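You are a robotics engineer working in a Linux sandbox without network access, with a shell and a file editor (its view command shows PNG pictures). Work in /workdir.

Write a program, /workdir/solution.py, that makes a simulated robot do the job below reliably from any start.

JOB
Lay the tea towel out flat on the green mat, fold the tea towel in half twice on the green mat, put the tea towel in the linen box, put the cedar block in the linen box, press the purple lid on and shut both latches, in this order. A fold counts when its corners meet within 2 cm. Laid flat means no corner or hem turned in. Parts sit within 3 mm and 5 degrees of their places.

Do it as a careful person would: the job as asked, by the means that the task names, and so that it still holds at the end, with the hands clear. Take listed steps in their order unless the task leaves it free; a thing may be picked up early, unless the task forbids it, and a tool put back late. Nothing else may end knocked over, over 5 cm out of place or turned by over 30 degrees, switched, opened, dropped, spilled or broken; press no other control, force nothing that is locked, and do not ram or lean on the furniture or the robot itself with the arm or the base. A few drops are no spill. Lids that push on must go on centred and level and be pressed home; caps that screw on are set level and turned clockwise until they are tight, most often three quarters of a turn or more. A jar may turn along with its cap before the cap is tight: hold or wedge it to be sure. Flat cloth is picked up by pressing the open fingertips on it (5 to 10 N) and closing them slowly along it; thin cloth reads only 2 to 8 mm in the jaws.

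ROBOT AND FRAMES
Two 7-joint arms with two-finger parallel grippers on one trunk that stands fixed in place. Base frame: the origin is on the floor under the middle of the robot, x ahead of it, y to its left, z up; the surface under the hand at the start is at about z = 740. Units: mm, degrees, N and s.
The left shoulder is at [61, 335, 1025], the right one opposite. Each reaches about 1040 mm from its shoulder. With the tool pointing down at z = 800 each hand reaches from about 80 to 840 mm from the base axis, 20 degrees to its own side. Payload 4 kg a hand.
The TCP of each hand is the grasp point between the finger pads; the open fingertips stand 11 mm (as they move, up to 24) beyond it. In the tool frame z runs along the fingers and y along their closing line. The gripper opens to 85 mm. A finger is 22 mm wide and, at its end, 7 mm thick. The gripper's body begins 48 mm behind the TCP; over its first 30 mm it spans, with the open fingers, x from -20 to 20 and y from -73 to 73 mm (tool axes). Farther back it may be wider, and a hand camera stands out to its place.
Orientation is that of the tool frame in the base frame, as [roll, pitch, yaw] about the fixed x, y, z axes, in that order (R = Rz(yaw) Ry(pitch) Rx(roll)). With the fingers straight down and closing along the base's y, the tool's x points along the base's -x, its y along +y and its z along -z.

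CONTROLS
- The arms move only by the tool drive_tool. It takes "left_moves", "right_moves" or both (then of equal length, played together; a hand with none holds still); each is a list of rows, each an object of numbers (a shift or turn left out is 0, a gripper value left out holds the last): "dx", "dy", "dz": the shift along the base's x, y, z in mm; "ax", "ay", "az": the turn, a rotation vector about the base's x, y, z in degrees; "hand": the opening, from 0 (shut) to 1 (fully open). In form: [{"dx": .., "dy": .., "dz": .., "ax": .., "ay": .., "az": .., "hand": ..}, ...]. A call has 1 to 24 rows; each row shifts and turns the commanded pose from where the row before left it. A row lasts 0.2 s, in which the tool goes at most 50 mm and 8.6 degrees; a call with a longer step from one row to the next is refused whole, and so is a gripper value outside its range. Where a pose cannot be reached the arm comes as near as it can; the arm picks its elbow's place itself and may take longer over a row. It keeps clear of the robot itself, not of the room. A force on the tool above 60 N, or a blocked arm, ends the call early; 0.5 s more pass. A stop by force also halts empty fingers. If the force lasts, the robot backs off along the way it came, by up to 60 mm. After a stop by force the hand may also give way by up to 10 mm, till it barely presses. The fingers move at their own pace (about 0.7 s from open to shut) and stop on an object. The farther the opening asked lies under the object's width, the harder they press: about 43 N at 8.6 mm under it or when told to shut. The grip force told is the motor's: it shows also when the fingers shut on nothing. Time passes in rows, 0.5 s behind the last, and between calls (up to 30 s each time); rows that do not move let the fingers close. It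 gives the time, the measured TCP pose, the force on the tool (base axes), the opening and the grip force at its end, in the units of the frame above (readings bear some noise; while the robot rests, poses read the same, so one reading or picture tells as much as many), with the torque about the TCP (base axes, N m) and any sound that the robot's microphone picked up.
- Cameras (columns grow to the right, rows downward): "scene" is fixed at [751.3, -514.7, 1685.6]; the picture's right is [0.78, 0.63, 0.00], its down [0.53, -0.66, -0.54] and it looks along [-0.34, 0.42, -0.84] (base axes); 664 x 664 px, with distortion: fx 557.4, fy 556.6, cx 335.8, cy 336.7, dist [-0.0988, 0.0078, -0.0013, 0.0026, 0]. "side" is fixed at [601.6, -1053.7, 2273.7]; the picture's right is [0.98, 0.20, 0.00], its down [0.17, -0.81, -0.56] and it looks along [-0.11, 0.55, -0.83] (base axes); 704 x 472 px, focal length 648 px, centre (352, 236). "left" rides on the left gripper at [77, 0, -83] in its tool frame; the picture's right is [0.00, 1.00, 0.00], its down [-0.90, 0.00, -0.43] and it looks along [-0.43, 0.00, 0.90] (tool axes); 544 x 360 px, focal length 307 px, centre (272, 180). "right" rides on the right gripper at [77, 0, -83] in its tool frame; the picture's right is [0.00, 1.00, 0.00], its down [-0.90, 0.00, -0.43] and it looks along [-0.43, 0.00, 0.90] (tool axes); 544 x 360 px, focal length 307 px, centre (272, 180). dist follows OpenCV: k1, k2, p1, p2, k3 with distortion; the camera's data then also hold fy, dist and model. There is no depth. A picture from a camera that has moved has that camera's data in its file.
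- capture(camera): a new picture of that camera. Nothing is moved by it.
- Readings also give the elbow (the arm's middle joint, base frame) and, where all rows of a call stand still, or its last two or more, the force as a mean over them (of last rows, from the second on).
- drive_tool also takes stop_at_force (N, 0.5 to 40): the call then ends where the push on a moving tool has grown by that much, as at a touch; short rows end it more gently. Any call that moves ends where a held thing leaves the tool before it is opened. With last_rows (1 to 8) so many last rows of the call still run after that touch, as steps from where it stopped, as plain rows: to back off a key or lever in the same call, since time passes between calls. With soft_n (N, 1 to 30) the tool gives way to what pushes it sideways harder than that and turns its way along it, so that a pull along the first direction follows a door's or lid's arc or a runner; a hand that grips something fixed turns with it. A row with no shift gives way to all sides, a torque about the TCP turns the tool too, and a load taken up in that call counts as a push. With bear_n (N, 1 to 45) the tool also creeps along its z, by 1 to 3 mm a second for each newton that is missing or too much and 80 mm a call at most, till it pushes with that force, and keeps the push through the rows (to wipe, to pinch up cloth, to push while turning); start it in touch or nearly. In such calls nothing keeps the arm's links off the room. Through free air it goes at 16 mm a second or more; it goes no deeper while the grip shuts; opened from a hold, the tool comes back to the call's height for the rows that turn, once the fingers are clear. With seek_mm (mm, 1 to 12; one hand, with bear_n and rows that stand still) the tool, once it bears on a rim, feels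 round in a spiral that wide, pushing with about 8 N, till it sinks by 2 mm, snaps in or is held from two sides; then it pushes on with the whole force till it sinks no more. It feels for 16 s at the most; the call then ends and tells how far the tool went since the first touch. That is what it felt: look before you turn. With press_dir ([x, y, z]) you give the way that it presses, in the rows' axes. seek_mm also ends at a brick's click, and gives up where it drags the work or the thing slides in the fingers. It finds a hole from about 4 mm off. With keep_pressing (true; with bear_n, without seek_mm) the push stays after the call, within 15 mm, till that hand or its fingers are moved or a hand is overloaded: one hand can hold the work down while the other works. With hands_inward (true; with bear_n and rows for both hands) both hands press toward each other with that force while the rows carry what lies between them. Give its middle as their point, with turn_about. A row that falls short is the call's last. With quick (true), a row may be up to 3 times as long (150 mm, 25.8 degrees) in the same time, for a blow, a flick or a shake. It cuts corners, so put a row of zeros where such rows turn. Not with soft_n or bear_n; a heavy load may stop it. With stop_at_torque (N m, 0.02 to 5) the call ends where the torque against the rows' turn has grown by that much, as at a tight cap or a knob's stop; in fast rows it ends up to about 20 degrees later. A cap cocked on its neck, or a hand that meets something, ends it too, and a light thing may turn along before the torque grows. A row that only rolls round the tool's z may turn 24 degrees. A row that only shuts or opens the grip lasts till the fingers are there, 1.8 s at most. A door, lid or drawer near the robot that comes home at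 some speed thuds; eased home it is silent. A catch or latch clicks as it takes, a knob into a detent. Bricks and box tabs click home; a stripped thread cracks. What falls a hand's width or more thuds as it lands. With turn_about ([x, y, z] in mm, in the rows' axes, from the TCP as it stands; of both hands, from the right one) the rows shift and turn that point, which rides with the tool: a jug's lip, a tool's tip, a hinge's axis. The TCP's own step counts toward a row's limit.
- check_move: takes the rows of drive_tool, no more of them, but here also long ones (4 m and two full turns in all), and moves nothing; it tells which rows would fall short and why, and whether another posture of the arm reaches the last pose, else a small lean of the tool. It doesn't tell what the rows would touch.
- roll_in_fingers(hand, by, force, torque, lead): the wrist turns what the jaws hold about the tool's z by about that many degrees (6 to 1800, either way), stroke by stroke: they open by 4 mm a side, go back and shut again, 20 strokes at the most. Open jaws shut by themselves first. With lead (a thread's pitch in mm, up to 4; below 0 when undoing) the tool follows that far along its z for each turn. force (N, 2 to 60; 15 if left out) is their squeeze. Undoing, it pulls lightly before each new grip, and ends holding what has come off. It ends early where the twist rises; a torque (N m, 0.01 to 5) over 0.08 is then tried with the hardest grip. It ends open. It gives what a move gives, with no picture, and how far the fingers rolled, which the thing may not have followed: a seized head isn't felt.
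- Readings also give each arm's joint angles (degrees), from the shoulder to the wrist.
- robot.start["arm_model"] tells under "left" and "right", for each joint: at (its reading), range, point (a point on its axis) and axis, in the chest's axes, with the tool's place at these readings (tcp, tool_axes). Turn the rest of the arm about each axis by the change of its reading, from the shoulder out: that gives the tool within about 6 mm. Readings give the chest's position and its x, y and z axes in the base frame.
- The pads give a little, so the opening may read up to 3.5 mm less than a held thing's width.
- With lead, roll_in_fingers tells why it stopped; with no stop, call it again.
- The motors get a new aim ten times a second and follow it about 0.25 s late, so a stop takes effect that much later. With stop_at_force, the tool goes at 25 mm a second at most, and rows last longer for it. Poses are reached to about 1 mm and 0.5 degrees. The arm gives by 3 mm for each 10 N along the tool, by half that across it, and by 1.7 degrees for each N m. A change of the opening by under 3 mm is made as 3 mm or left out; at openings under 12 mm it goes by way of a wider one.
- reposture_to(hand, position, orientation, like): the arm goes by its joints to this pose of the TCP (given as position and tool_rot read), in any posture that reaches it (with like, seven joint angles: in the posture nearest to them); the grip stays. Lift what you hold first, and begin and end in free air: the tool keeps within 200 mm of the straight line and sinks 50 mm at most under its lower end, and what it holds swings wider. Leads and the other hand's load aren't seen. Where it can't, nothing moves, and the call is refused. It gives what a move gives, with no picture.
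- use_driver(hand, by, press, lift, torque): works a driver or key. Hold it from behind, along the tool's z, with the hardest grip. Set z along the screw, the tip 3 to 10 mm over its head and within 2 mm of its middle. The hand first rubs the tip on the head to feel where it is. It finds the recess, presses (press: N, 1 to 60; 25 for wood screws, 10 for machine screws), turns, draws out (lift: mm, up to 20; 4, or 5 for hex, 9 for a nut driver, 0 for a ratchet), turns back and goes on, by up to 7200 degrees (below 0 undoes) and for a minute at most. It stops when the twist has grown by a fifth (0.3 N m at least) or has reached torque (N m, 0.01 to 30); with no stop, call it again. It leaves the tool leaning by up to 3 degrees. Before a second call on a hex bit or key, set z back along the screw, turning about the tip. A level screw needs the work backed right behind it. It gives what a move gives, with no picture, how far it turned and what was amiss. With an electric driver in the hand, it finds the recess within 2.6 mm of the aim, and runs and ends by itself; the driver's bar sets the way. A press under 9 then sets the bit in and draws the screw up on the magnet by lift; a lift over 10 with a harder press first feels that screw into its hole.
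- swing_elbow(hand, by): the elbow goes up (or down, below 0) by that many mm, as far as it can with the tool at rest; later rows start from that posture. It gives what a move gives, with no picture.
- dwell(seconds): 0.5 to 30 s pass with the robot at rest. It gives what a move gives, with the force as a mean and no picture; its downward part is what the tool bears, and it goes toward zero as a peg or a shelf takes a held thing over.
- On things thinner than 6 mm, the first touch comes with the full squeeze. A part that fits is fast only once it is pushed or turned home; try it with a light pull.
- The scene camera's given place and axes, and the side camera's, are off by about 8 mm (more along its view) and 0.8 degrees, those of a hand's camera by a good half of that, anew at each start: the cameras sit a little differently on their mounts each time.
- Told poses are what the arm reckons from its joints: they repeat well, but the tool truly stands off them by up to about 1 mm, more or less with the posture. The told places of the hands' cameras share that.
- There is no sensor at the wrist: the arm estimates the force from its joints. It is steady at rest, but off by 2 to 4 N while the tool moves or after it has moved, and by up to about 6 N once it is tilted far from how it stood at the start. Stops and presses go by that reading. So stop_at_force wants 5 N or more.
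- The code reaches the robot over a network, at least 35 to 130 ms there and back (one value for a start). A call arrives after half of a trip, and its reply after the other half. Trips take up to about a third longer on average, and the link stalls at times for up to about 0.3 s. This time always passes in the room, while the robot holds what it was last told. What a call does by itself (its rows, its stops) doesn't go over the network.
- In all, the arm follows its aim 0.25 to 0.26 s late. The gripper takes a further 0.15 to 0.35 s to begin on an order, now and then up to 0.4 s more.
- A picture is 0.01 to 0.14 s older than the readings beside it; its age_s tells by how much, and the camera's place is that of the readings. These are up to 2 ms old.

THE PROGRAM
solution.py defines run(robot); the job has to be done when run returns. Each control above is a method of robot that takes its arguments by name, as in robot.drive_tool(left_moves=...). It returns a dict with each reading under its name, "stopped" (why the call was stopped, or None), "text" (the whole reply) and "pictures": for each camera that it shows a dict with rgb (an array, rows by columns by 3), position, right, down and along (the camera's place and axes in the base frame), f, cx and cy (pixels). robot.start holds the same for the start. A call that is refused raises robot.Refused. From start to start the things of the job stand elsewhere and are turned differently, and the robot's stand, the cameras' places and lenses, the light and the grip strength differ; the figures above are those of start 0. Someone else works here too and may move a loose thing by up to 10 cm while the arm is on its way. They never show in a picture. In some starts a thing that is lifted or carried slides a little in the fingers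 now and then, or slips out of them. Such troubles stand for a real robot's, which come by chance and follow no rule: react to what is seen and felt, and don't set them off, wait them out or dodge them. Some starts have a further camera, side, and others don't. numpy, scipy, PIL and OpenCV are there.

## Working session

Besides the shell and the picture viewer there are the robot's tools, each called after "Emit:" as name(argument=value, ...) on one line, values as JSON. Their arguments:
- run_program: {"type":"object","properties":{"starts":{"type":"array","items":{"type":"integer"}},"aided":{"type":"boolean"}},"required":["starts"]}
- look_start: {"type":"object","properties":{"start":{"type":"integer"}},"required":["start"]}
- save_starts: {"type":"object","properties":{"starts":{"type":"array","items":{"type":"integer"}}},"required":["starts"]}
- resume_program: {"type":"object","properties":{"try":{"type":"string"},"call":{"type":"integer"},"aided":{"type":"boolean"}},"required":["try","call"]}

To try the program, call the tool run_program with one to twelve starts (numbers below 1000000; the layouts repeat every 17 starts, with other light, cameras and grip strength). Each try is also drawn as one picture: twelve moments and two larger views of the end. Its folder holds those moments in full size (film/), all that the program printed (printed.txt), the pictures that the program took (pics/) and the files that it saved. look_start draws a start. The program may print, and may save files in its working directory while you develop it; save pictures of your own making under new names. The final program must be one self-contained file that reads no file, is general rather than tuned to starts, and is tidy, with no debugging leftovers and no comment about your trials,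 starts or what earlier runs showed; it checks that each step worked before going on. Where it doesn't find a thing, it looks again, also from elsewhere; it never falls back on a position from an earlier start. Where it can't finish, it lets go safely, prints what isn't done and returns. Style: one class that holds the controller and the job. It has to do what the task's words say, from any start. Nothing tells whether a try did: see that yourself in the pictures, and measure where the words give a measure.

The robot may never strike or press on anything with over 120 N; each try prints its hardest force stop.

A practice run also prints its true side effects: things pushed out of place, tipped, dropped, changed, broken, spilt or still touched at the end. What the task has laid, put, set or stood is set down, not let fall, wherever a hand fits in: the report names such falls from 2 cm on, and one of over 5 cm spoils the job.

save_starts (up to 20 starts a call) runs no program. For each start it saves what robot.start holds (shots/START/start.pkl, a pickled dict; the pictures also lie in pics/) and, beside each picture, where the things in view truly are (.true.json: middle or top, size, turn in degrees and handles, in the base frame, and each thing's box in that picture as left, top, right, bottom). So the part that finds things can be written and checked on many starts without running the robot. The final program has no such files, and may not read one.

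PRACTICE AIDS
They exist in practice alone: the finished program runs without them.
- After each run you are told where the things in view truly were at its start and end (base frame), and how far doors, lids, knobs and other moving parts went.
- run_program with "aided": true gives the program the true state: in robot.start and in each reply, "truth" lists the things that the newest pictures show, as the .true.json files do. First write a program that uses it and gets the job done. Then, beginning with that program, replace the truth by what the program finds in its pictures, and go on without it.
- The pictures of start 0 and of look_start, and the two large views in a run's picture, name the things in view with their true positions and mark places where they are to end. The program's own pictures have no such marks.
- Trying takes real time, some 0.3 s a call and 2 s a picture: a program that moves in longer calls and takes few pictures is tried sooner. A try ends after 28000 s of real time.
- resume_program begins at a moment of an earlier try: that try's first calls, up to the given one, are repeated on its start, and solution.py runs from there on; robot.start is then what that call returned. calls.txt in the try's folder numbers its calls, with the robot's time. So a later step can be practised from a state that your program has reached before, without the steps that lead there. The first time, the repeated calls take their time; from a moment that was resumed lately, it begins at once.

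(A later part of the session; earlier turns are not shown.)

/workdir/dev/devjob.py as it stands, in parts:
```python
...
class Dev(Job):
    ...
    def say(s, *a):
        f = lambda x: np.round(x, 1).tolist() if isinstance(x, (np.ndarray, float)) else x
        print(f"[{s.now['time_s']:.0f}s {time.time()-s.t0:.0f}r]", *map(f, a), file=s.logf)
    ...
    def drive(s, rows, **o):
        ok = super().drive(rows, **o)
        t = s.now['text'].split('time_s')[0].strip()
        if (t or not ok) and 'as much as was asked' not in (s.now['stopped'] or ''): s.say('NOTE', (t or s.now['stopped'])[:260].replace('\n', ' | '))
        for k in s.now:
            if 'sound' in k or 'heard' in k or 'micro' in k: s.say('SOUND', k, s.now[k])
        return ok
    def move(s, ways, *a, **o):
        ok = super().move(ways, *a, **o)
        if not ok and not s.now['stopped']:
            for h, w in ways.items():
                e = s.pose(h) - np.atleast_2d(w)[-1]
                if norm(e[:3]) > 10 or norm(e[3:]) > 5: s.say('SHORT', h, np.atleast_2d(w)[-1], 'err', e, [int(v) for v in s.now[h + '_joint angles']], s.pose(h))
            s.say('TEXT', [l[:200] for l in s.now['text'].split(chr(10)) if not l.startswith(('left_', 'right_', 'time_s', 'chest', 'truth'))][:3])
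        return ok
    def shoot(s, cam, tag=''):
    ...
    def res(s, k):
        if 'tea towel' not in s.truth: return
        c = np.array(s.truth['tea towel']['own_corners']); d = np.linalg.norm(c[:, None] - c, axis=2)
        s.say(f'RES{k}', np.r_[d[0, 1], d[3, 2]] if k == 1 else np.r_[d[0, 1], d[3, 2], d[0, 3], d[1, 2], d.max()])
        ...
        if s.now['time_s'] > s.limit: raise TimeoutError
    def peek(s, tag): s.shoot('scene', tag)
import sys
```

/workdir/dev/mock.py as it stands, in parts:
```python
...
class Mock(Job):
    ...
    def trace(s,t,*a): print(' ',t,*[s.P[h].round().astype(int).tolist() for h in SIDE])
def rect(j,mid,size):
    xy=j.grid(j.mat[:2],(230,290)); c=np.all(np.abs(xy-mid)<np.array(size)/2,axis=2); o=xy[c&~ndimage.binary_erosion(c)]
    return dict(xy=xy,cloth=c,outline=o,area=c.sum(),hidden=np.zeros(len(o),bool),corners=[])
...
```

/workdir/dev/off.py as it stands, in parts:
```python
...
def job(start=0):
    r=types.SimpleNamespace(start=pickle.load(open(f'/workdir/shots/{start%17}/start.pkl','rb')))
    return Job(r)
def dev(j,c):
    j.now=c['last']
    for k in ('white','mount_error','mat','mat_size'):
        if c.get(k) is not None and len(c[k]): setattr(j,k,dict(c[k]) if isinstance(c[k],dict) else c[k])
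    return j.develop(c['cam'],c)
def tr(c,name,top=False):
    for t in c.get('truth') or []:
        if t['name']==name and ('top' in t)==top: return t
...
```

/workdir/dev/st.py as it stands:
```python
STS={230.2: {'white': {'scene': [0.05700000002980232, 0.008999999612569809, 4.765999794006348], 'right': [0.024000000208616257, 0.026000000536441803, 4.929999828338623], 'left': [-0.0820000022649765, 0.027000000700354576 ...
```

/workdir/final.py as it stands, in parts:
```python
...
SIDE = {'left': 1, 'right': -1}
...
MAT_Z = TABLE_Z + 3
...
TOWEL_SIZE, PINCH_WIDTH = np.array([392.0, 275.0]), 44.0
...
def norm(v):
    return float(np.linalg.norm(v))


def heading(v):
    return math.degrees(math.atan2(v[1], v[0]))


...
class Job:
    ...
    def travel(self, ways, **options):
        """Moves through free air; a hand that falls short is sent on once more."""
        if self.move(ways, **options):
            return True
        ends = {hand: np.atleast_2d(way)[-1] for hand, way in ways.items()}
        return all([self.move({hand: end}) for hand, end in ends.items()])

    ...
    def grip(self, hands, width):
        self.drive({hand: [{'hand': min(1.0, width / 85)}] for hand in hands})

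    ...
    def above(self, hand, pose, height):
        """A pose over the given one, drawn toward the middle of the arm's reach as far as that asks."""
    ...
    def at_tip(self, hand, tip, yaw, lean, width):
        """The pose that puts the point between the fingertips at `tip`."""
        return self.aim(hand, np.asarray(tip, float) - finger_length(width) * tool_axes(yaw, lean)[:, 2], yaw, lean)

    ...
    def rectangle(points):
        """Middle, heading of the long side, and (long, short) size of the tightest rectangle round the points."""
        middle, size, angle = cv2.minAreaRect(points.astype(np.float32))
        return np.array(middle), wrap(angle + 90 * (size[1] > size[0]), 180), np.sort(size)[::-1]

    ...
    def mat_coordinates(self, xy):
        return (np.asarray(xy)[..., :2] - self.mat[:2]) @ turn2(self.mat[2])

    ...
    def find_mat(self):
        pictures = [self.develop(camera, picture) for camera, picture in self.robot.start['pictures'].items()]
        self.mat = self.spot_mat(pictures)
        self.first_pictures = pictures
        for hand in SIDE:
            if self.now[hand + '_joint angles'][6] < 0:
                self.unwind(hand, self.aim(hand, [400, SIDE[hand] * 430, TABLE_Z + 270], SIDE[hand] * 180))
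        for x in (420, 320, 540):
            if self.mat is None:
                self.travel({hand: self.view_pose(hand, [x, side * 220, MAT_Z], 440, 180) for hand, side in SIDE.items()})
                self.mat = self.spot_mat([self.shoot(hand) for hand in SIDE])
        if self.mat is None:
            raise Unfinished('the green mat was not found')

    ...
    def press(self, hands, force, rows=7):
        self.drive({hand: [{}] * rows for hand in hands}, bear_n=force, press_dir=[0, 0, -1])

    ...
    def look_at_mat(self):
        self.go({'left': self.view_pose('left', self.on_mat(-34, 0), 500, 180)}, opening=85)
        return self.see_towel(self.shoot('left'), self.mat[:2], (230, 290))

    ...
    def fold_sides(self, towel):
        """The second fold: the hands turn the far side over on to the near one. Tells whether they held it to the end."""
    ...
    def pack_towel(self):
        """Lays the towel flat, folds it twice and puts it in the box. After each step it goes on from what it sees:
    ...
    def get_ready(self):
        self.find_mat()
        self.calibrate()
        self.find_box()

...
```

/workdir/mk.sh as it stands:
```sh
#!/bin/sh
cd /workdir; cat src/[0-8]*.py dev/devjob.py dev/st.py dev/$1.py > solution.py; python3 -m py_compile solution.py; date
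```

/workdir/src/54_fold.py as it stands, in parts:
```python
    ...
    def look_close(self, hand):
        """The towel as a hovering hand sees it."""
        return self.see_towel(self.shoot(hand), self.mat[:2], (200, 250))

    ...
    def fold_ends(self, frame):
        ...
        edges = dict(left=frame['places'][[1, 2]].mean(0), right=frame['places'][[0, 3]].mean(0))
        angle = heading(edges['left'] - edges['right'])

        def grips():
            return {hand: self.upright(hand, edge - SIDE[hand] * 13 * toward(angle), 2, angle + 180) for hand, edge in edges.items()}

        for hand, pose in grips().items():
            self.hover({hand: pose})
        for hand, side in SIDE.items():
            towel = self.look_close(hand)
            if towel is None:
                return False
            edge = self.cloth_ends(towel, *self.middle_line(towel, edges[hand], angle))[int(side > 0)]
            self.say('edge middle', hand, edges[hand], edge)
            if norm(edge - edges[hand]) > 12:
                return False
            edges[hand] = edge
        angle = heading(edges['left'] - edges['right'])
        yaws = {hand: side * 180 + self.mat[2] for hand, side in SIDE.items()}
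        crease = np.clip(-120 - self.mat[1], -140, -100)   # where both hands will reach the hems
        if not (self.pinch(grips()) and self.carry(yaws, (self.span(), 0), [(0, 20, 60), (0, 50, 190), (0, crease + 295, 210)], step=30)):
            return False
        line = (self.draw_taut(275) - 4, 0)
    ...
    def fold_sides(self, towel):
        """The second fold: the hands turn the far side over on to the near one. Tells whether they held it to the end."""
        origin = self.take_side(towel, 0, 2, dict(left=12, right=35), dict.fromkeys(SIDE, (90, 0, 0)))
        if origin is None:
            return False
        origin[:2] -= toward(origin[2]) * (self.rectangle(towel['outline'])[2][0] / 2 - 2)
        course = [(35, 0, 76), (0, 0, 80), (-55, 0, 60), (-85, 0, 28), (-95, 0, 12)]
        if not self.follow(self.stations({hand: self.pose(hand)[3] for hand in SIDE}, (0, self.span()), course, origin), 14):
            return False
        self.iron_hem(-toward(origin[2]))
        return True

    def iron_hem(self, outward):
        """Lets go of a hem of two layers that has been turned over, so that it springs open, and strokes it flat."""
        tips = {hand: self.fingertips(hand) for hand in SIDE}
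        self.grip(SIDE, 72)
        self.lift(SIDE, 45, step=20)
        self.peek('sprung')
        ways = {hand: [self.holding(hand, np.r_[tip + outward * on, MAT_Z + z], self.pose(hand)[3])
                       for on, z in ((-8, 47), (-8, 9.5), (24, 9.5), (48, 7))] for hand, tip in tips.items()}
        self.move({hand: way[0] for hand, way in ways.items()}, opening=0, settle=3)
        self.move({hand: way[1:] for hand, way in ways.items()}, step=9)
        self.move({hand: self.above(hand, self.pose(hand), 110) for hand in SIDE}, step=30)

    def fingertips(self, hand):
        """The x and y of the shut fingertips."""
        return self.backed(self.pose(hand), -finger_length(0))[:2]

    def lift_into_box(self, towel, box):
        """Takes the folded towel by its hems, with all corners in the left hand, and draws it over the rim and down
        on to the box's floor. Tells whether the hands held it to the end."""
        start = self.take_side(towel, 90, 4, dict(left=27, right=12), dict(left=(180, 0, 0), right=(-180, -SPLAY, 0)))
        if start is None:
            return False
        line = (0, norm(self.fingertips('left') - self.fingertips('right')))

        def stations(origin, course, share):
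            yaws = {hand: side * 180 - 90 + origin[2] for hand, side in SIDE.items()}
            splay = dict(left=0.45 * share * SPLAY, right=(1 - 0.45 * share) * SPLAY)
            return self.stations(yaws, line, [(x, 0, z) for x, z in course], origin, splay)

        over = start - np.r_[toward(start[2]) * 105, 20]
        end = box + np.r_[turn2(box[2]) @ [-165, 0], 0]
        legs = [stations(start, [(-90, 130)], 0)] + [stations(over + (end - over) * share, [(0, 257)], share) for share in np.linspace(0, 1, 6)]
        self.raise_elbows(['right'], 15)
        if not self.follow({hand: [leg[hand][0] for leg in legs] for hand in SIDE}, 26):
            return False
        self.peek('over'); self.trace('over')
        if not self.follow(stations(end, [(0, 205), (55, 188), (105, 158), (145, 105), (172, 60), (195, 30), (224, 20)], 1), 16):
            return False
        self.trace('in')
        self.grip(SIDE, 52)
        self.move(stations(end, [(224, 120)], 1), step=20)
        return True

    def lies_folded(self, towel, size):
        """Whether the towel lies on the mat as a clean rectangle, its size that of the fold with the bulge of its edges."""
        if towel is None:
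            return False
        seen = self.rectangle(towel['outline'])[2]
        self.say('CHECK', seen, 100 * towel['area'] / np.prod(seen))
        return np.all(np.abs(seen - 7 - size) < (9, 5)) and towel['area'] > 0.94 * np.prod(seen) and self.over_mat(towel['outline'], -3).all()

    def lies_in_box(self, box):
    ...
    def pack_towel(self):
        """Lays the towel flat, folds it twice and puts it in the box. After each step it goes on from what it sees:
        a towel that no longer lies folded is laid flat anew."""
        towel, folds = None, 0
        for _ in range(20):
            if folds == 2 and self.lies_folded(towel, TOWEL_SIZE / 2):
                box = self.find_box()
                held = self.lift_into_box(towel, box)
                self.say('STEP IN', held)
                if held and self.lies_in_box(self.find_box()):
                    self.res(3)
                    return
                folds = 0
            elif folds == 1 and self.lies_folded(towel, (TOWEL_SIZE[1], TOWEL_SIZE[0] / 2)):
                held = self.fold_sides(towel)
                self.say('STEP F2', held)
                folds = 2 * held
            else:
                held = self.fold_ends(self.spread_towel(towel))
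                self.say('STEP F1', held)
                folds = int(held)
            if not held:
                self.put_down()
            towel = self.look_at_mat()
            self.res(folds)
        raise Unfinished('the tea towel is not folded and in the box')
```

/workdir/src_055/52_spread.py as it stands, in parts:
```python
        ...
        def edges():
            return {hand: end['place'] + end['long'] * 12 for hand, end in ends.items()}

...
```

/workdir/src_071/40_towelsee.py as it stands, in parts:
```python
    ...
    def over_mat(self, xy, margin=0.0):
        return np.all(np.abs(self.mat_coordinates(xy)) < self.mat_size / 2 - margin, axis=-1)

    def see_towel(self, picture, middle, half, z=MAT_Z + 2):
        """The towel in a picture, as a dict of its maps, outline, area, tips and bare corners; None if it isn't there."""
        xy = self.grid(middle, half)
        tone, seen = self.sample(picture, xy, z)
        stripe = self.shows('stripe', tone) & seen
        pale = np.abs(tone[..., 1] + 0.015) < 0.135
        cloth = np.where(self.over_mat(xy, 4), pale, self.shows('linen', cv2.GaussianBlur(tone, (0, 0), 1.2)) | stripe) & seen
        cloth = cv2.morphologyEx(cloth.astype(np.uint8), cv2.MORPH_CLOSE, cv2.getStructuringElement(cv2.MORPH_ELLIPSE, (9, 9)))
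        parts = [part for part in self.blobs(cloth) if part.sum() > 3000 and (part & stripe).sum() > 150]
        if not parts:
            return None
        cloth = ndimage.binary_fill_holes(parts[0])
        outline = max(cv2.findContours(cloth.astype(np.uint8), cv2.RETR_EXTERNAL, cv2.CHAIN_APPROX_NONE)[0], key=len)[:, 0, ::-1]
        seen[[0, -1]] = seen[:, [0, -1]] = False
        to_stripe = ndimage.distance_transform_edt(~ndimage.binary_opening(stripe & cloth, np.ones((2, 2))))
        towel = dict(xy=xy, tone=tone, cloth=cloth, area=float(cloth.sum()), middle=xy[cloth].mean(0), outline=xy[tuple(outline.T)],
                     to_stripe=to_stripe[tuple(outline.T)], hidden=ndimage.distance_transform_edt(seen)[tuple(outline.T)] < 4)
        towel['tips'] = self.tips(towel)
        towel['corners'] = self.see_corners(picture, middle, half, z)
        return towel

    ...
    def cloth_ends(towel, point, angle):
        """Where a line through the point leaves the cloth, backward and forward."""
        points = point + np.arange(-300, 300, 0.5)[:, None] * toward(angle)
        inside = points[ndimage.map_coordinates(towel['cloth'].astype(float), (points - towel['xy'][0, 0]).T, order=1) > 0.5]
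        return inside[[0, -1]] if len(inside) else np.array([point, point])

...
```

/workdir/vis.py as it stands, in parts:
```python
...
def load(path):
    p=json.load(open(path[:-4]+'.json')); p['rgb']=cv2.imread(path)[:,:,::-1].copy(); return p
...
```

```bash
cd /workdir; cp -r src src_072; python3 - <<'E'
import re
def sub(f,a,b):
    s=open(f).read(); assert s.count(a)==1,(f,a,s.count(a)); open(f,'w').write(s.replace(a,b))
f='src/54_fold.py'
sub(f,'''        for hand, side in SIDE.items():
            close = self.look_close(hand)
            if close is None:
                return None
            end = self.cloth_ends(close, edges[hand] - out * 25, heading(side * along))[1]
            edge = self.cloth_ends(close, end - side * along * insets[hand], angle)[1]
''','''        for hand in SIDE:
            close = self.look_close(hand)
            if close is None:
                return None
            edge = self.cloth_ends(close, edges[hand], angle)[1]
''')
sub(f,"(-55, 0, 60), (-85, 0, 28), (-95, 0, 12)]","(-55, 2, 60), (-83, 3, 28), (-92, 3, 12)]")
s=open(f).read(); a=s.index("    def iron_hem"); b=s.index("    def fingertips")
s=s[:a]+'''    def flatten_hem(self, outward):
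        """Lets go of a hem of two layers that has been turned over. The rear finger stays put, then rolls the hem
        open as it rises. The front finger pats it down, and both arch it a little, which takes out its curl."""
        holds = {hand: (self.fingertips(hand), self.pose(hand)) for hand in SIDE}

        def through(*steps):
            return {hand: [self.at_tip(hand, np.r_[tip + outward * on, MAT_Z + z], pose[3], pose[4:], 48) for on, z in steps]
                    for hand, (tip, pose) in holds.items()}

        self.grip(SIDE, 16)
        self.drive({hand: [{'dx': float(outward[0] * on), 'dy': float(outward[1] * on), 'dz': -0.7, 'hand': width / 85}
                           for on, width in ((0, 26), (5, 38), (6, 48), (5, 48))] for hand in SIDE})
        self.move(through((30, 14), (46, 32), (46, 38)), step=8)
        self.peek('sprung')
        self.move(through((-29, 38), (-29, 20)), step=25)
        self.move(through((-7, 15), (11, 6)), step=7)
        self.press(SIDE, 5, 2)
        self.peek('pat')
        self.drive({hand: [{'hand': 38 / 85}, {'hand': 30 / 85, 'dz': 1.0}, {'dz': 1.0}] for hand in SIDE})
        self.travel({hand: self.above(hand, self.pose(hand), 110) for hand in SIDE}, opening=48, step=30)
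        self.peek('after', 'left')

'''+s[b:]
open(f,'w').write(s)
sub(f,"self.iron_hem(-toward","self.flatten_hem(-toward")
sub(f,"def lift_into_box(self, towel, box):","def lift_into_box(self, towel, overhang, box):")
sub(f,"dict(left=27, right=12)","dict(left=27 + max(0, overhang), right=12)")
sub(f,'''        seen = self.rectangle(towel['outline'])[2]
        self.say('CHECK', seen, 100 * towel['area'] / np.prod(seen))
        return np.all(np.abs(seen - 7 - size) < (9, 5)) and towel['area'] > 0.94 * np.prod(seen) and self.over_mat(towel['outline'], -3).all()
''','''        seen, band = (self.rectangle(towel[part])[2] for part in ('outline', 'stripes'))
        self.say('CHECK', seen, 100 * towel['area'] / np.prod(seen), band)
        return (np.all(np.abs(seen - 7 - size) < (9, 6)) and towel['area'] > 0.935 * np.prod(seen) and band[1] < 52
                and self.over_mat(towel['outline'], -3).all())

    def overhang(self, before, towel):
        """How far the corners that the second fold has turned over reach beyond those that stayed where they were."""
        outlines = (self.mat_coordinates(each['outline']) for each in (before, towel))
        first, second = (line[line[:, 1] > line[:, 1].max() - 35, 0].min() for line in outlines)
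        self.say('OVER', first - second)
        return first - second
''')
sub(f,"towel, folds = None, 0\n","before, towel, folds = None, None, 0\n")
sub(f,"self.lies_folded(towel, TOWEL_SIZE / 2):","self.lies_folded(towel, TOWEL_SIZE / 2) and self.overhang(before, towel) < 13:")
sub(f,"self.lift_into_box(towel, box)","self.lift_into_box(towel, self.overhang(before, towel), box)")
sub(f,"            towel = self.look_at_mat()\n            self.res(folds)","            before, towel = towel, self.look_at_mat()\n            self.res(folds)")
f='src/40_towelsee.py'
sub(f,"to_stripe=to_stripe[tuple(outline.T)], hidden","stripes=xy[to_stripe == 0], to_stripe=to_stripe[tuple(outline.T)],\n                     hidden")
sub('dev/devjob.py',"def peek(s, tag): s.shoot('scene', tag)","def peek(s, tag, cam='scene'): s.shoot(cam, tag)")
E
cat > dev/t_band.py <<'E'
import sys,re,ast; sys.path.insert(0,'/workdir/dev')
from off import *
from multiprocessing import Pool
def one(d):
    L=open(d+'/log.txt').read().split('\n'); s=int(d.split('start')[1]); out=[]
    for k,l in enumerate(L):
        m=re.search('STEP F([12]) True',l)
        if m:
            n=int(re.search(r'cap (\d+)',[l for l in L[k:] if 'look_at_mat' in l][0]).group(1)); j=job(s)
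            c=pickle.load(open(f'{d}/c{n:03d}.pkl','rb')); p=dev(j,c); t=j.see_towel(p,j.mat[:2],(230,290)); C=np.array(tr(c,'tea towel')['own_corners'])
            D=np.linalg.norm(C[:,None]-C,axis=2); sp=D.max() if m.group(1)=='2' else max(D[0,1],D[2,3]); j.say=lambda *a:0
            b=j.rectangle(t['stripes'])[2]; seen=j.rectangle(t['outline'])[2]
            ok=j.lies_folded(t,np.array([196,137.5]) if m.group(1)=='2' else np.array([275,196]))
            out.append((m.group(1),sp,f"{d[7]}/{s}:{n} {sp:.0f}{'+' if ok else '-'} b{b[1]:.0f}"+(f" {seen[0]:.0f}x{seen[1]:.0f} {100*t['area']/np.prod(seen):.1f}" if sp>17 or not ok else '')))
    return out
ds=[d for r in sys.argv[1:] for d in glob.glob(f'runs/{r}_start*')]
with Pool(8) as P: R=sorted(sum(P.map(one,ds),[]))
for f in '12': print(' | '.join(r[2] for r in R if r[0]==f)); print()
E
python3 dev/t_band.py 069 070 071 072
```

```text
2/127:39 3+ b41 | 1/110:27 4+ b43 | 9/94:26 4+ b40 | 1/118:26 4+ b39 | 2/119:26 5+ b39 | 1/111:28 5+ b39 | 2/129:27 5+ b40 | 9/85:32 5+ b40 | 9/93:26 6+ b16 | 1/112:28 6+ b40 | 9/87:35 6+ b40 | 2/128:27 6+ b39 | 1/115:62 6+ b41 | 1/116:28 6+ b39 | 0/106:38 6+ b25 | 0/97:27 7+ b41 | 1/115:28 7+ b40 | 2/121:28 7+ b39 | 2/125:57 7+ b40 | 2/123:25 7+ b38 | 0/98:27 7+ b40 | 0/104:58 8+ b17 | 2/121:52 8+ b41 | 9/89:26 8+ b15 | 1/108:31 8+ b16 | 2/126:26 9+ b33 | 2/130:36 9+ b41 | 1/117:48 9+ b16 | 9/83:43 10+ b41 | 9/88:26 10+ b40 | 1/107:38 10+ b40 | 2/121:87 10+ b41 | 2/125:80 10+ b39 | 2/130:79 10+ b42 | 0/105:27 10+ b41 | 2/127:76 11+ b41 | 9/86:27 12+ b40 | 2/128:60 12+ b40 | 0/103:27 13+ b41 | 2/120:77 13+ b42 | 0/102:27 13+ b20 | 0/96:27 13+ b39 | 2/120:27 13+ b43 | 0/100:59 13+ b40 | 0/95:28 13+ b40 | 2/129:61 14+ b40 | 0/99:34 14+ b41 | 1/117:81 14+ b15 | 2/125:28 15+ b40 | 9/91:30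 15+ b16 | 2/124:37 16+ b41 | 2/122:83 18+ b39 283x203 98.5 | 0/105:62 19+ b40 283x202 99.1 | 9/84:37 20+ b38 286x204 98.2 | 1/109:83 21- b18 296x203 96.4 | 1/113:35 21+ b41 287x203 97.8 | 9/92:26 24+ b41 284x202 98.1 | 1/109:39 24+ b17 287x205 97.9 | 2/123:85 27+ b38 289x203 97.5 | 1/114:44 29+ b41 284x202 98.3 | 9/90:32 31+ b17 288x204 97.9

0/105:68 11+ b40 | 2/130:42 12+ b42 | 9/93:32 12+ b16 | 1/111:34 13+ b41 | 1/112:34 13+ b40 | 2/124:43 13+ b42 | 9/88:32 13+ b41 | 2/130:85 14+ b42 | 0/102:33 14+ b27 | 2/125:34 14- b39 206x143 94.5 | 1/110:33 14+ b42 | 9/91:36 14+ b17 | 0/103:33 15+ b41 | 9/85:38 15+ b40 | 0/105:33 16+ b41 | 1/108:37 16+ b27 | 9/87:41 17+ b40 | 9/94:32 17+ b39 | 1/117:54 17+ b20 | 1/116:34 17+ b40 203x147 97.5 | 9/83:49 17+ b41 204x144 98.0 | 2/129:67 17+ b41 208x146 95.9 | 0/100:65 17- b40 207x147 94.2 | 2/121:93 18+ b40 205x144 97.3 | 2/123:31 18+ b39 205x145 96.9 | 2/120:83 18+ b41 204x143 97.9 | 2/129:33 19+ b41 206x150 94.7 | 0/97:33 19+ b40 204x145 96.5 | 2/119:32 19+ b39 206x146 96.8 | 9/84:43 19+ b40 206x144 96.2 | 1/107:44 19+ b39 203x147 96.8 | 2/128:33 20+ b41 205x146 95.6 | 9/86:33 20+ b40 205x144 96.6 | 2/126:32 20+ b39 207x147 95.1 | 9/89:32 20+ b16 207x148 96.1 | 2/128:66 21+ b40 205x145 96.8 | 1/118:32 23+ b38 204x143 98.3 | 9/92:32 23+ b41 206x141 95.7 | 0/106:44 23+ b17 205x144 97.7 | 1/115:34 25- b41 208x147 92.5 | 2/121:34 27+ b40 209x144 93.6 | 0/95:34 28- b41 207x156 91.9 | 1/113:41 28- b46 207x132 95.1 | 0/99:43 31- b41 205x151 95.7 | 0/98:39 31- b43 217x144 90.4 | 2/120:33 33- b44 204x131 95.5 | 1/114:50 36+ b42 206x146 97.1 | 1/115:68 38- b41 207x154 88.6 | 1/117:87 38- b16 210x149 89.5 | 2/121:58 40- b41 208x149 91.0 | 2/127:82 44- b41 199x163 83.6 | 2/125:86 46- b40 203x149 91.3 | 1/109:45 57- b16 210x161 81.2 | 0/96:33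 72- b46 207x140 90.2 | 2/122:89 76- b39 203x153 93.7 | 2/127:45 122- b62 202x140 98.8
```

```bash
cd /workdir; cat > dev/e77.py <<'E'
def run(robot):
    s = Dev(robot); s.limit = 370
    try:
        s.get_ready(); s.pack_towel()
    except Exception:
        import traceback; s.say(traceback.format_exc()[-300:])
E
cat dev/mock.py | head -30; ./mk.sh e77; timeout 200 python3 dev/mock.py 2>&1 | tail -5
```

```text
import sys; sys.path.insert(0,'/workdir/dev')
from off import *
class Mock(Job):
    def __init__(s,mat):
        Job.__init__(s,types.SimpleNamespace(start=pickle.load(open('/workdir/shots/0/start.pkl','rb')))); s.mat=np.array(mat,float); s.P={h:s.rest_pose(h) for h in SIDE}; s.log=[]; s.places['box']=s.mat+[35,-348,0]
    def pose(s,h): return s.P[h].copy()
    def move(s,ways,*a,**o):
        for h,w in ways.items():
            for p in np.atleast_2d(w):
                if not s.reaches(h,p[:3],p[4:]): print('   NOREACH',h,p.round())
                wd=SIDE[h]*(p[3]-s.bearing(h,p))
                if not 8<wd<345: print('   WOUND',h,p.round(),round(wd))
            s.P[h]=np.atleast_2d(w)[-1].astype(float)
        return True
    def drive(s,rows,**o): return True
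    def send(s,p,**o): return s.move(p)
    def sweep(s,ways): s.move({h:w[-1][0] for h,w in ways.items()})
    def holds_cloth(s,h): return True
    def raise_elbows(s,*a): pass
    def layer_left(s,*a): return False
    def look_close(s,h): return s.T
    def corner_again(s,h,c,w): return c
    def draw_taut(s,l): return l
    def peek(s,t): pass
    def say(s,*a): pass
    def trace(s,t,*a): print(' ',t,*[s.P[h].round().astype(int).tolist() for h in SIDE])
def rect(j,mid,size):
    xy=j.grid(j.mat[:2],(230,290)); c=np.all(np.abs(xy-mid)<np.array(size)/2,axis=2); o=xy[c&~ndimage.binary_erosion(c)]
    return dict(xy=xy,cloth=c,outline=o,area=c.sum(),hidden=np.zeros(len(o),bool),corners=[])
if __name__=='__main__':
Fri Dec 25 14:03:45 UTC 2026
Traceback (most recent call last):
  File "/workdir/dev/mock.py", line 32, in <module>
    j=Mock(mat); j.variant=1; print(mat); j.T=rect(j,j.mat[:2]+[-72,-17-40*(mat[1]>0)],(144,204)); print(j.lift_into_box(j.T,j.mat+[35,-348,0]))
                                                                                                         ~~~~~~~~~~~~~~~^^^^^^^^^^^^^^^^^^^^^^^
TypeError: Job.lift_into_box() missing 1 required positional argument: 'box'
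```

```bash
cd /workdir; cat > /tmp/m.py <<'E'
import sys; sys.path.insert(0,'/workdir/dev')
from mock import *
Mock.peek=lambda s,*a:0
for mat in ([390,-20,0],[490,30,0],[390,30,0],[490,-20,0]):
    j=Mock(mat); print(mat); c=np.clip(-120-mat[1],-140,-100)
    j.T=rect(j,j.mat[:2]+[0,c+100],(282,203)); print(j.fold_sides(j.T)); j.trace('f2')
    j.T=rect(j,j.mat[:2]+[-68,c+100],(144,204)); print(j.lift_into_box(j.T,5,j.mat+[35,-348,0]))
E
python3 /tmp/m.py 2>&1 | grep -v "pressed\|swept\|over\| in "
```

```text
[390, -20, 0]
True
  f2 [289, 70, 880, 90, 0, 0] [289, -81, 880, -270, 0, 0]
True
[490, 30, 0]
True
  f2 [389, 80, 880, 90, 0, 0] [389, -71, 880, -270, 0, 0]
   NOREACH right [ 489.   68.  786. -180.  -31.   -4.]
   NOREACH right [ 489.   68.  768. -180.  -31.   -4.]
   NOREACH right [ 491.   43.  773. -180.  -31.   -5.]
True
[390, 30, 0]
True
  f2 [289, 80, 880, 90, 0, 0] [289, -71, 880, -270, 0, 0]
True
[490, -20, 0]
True
  f2 [389, 70, 880, 90, 0, 0] [389, -81, 880, -270, 0, 0]
   NOREACH right [ 489.   58.  786. -180.  -31.   -4.]
   NOREACH right [ 489.   58.  768. -180.  -31.   -4.]
True
```

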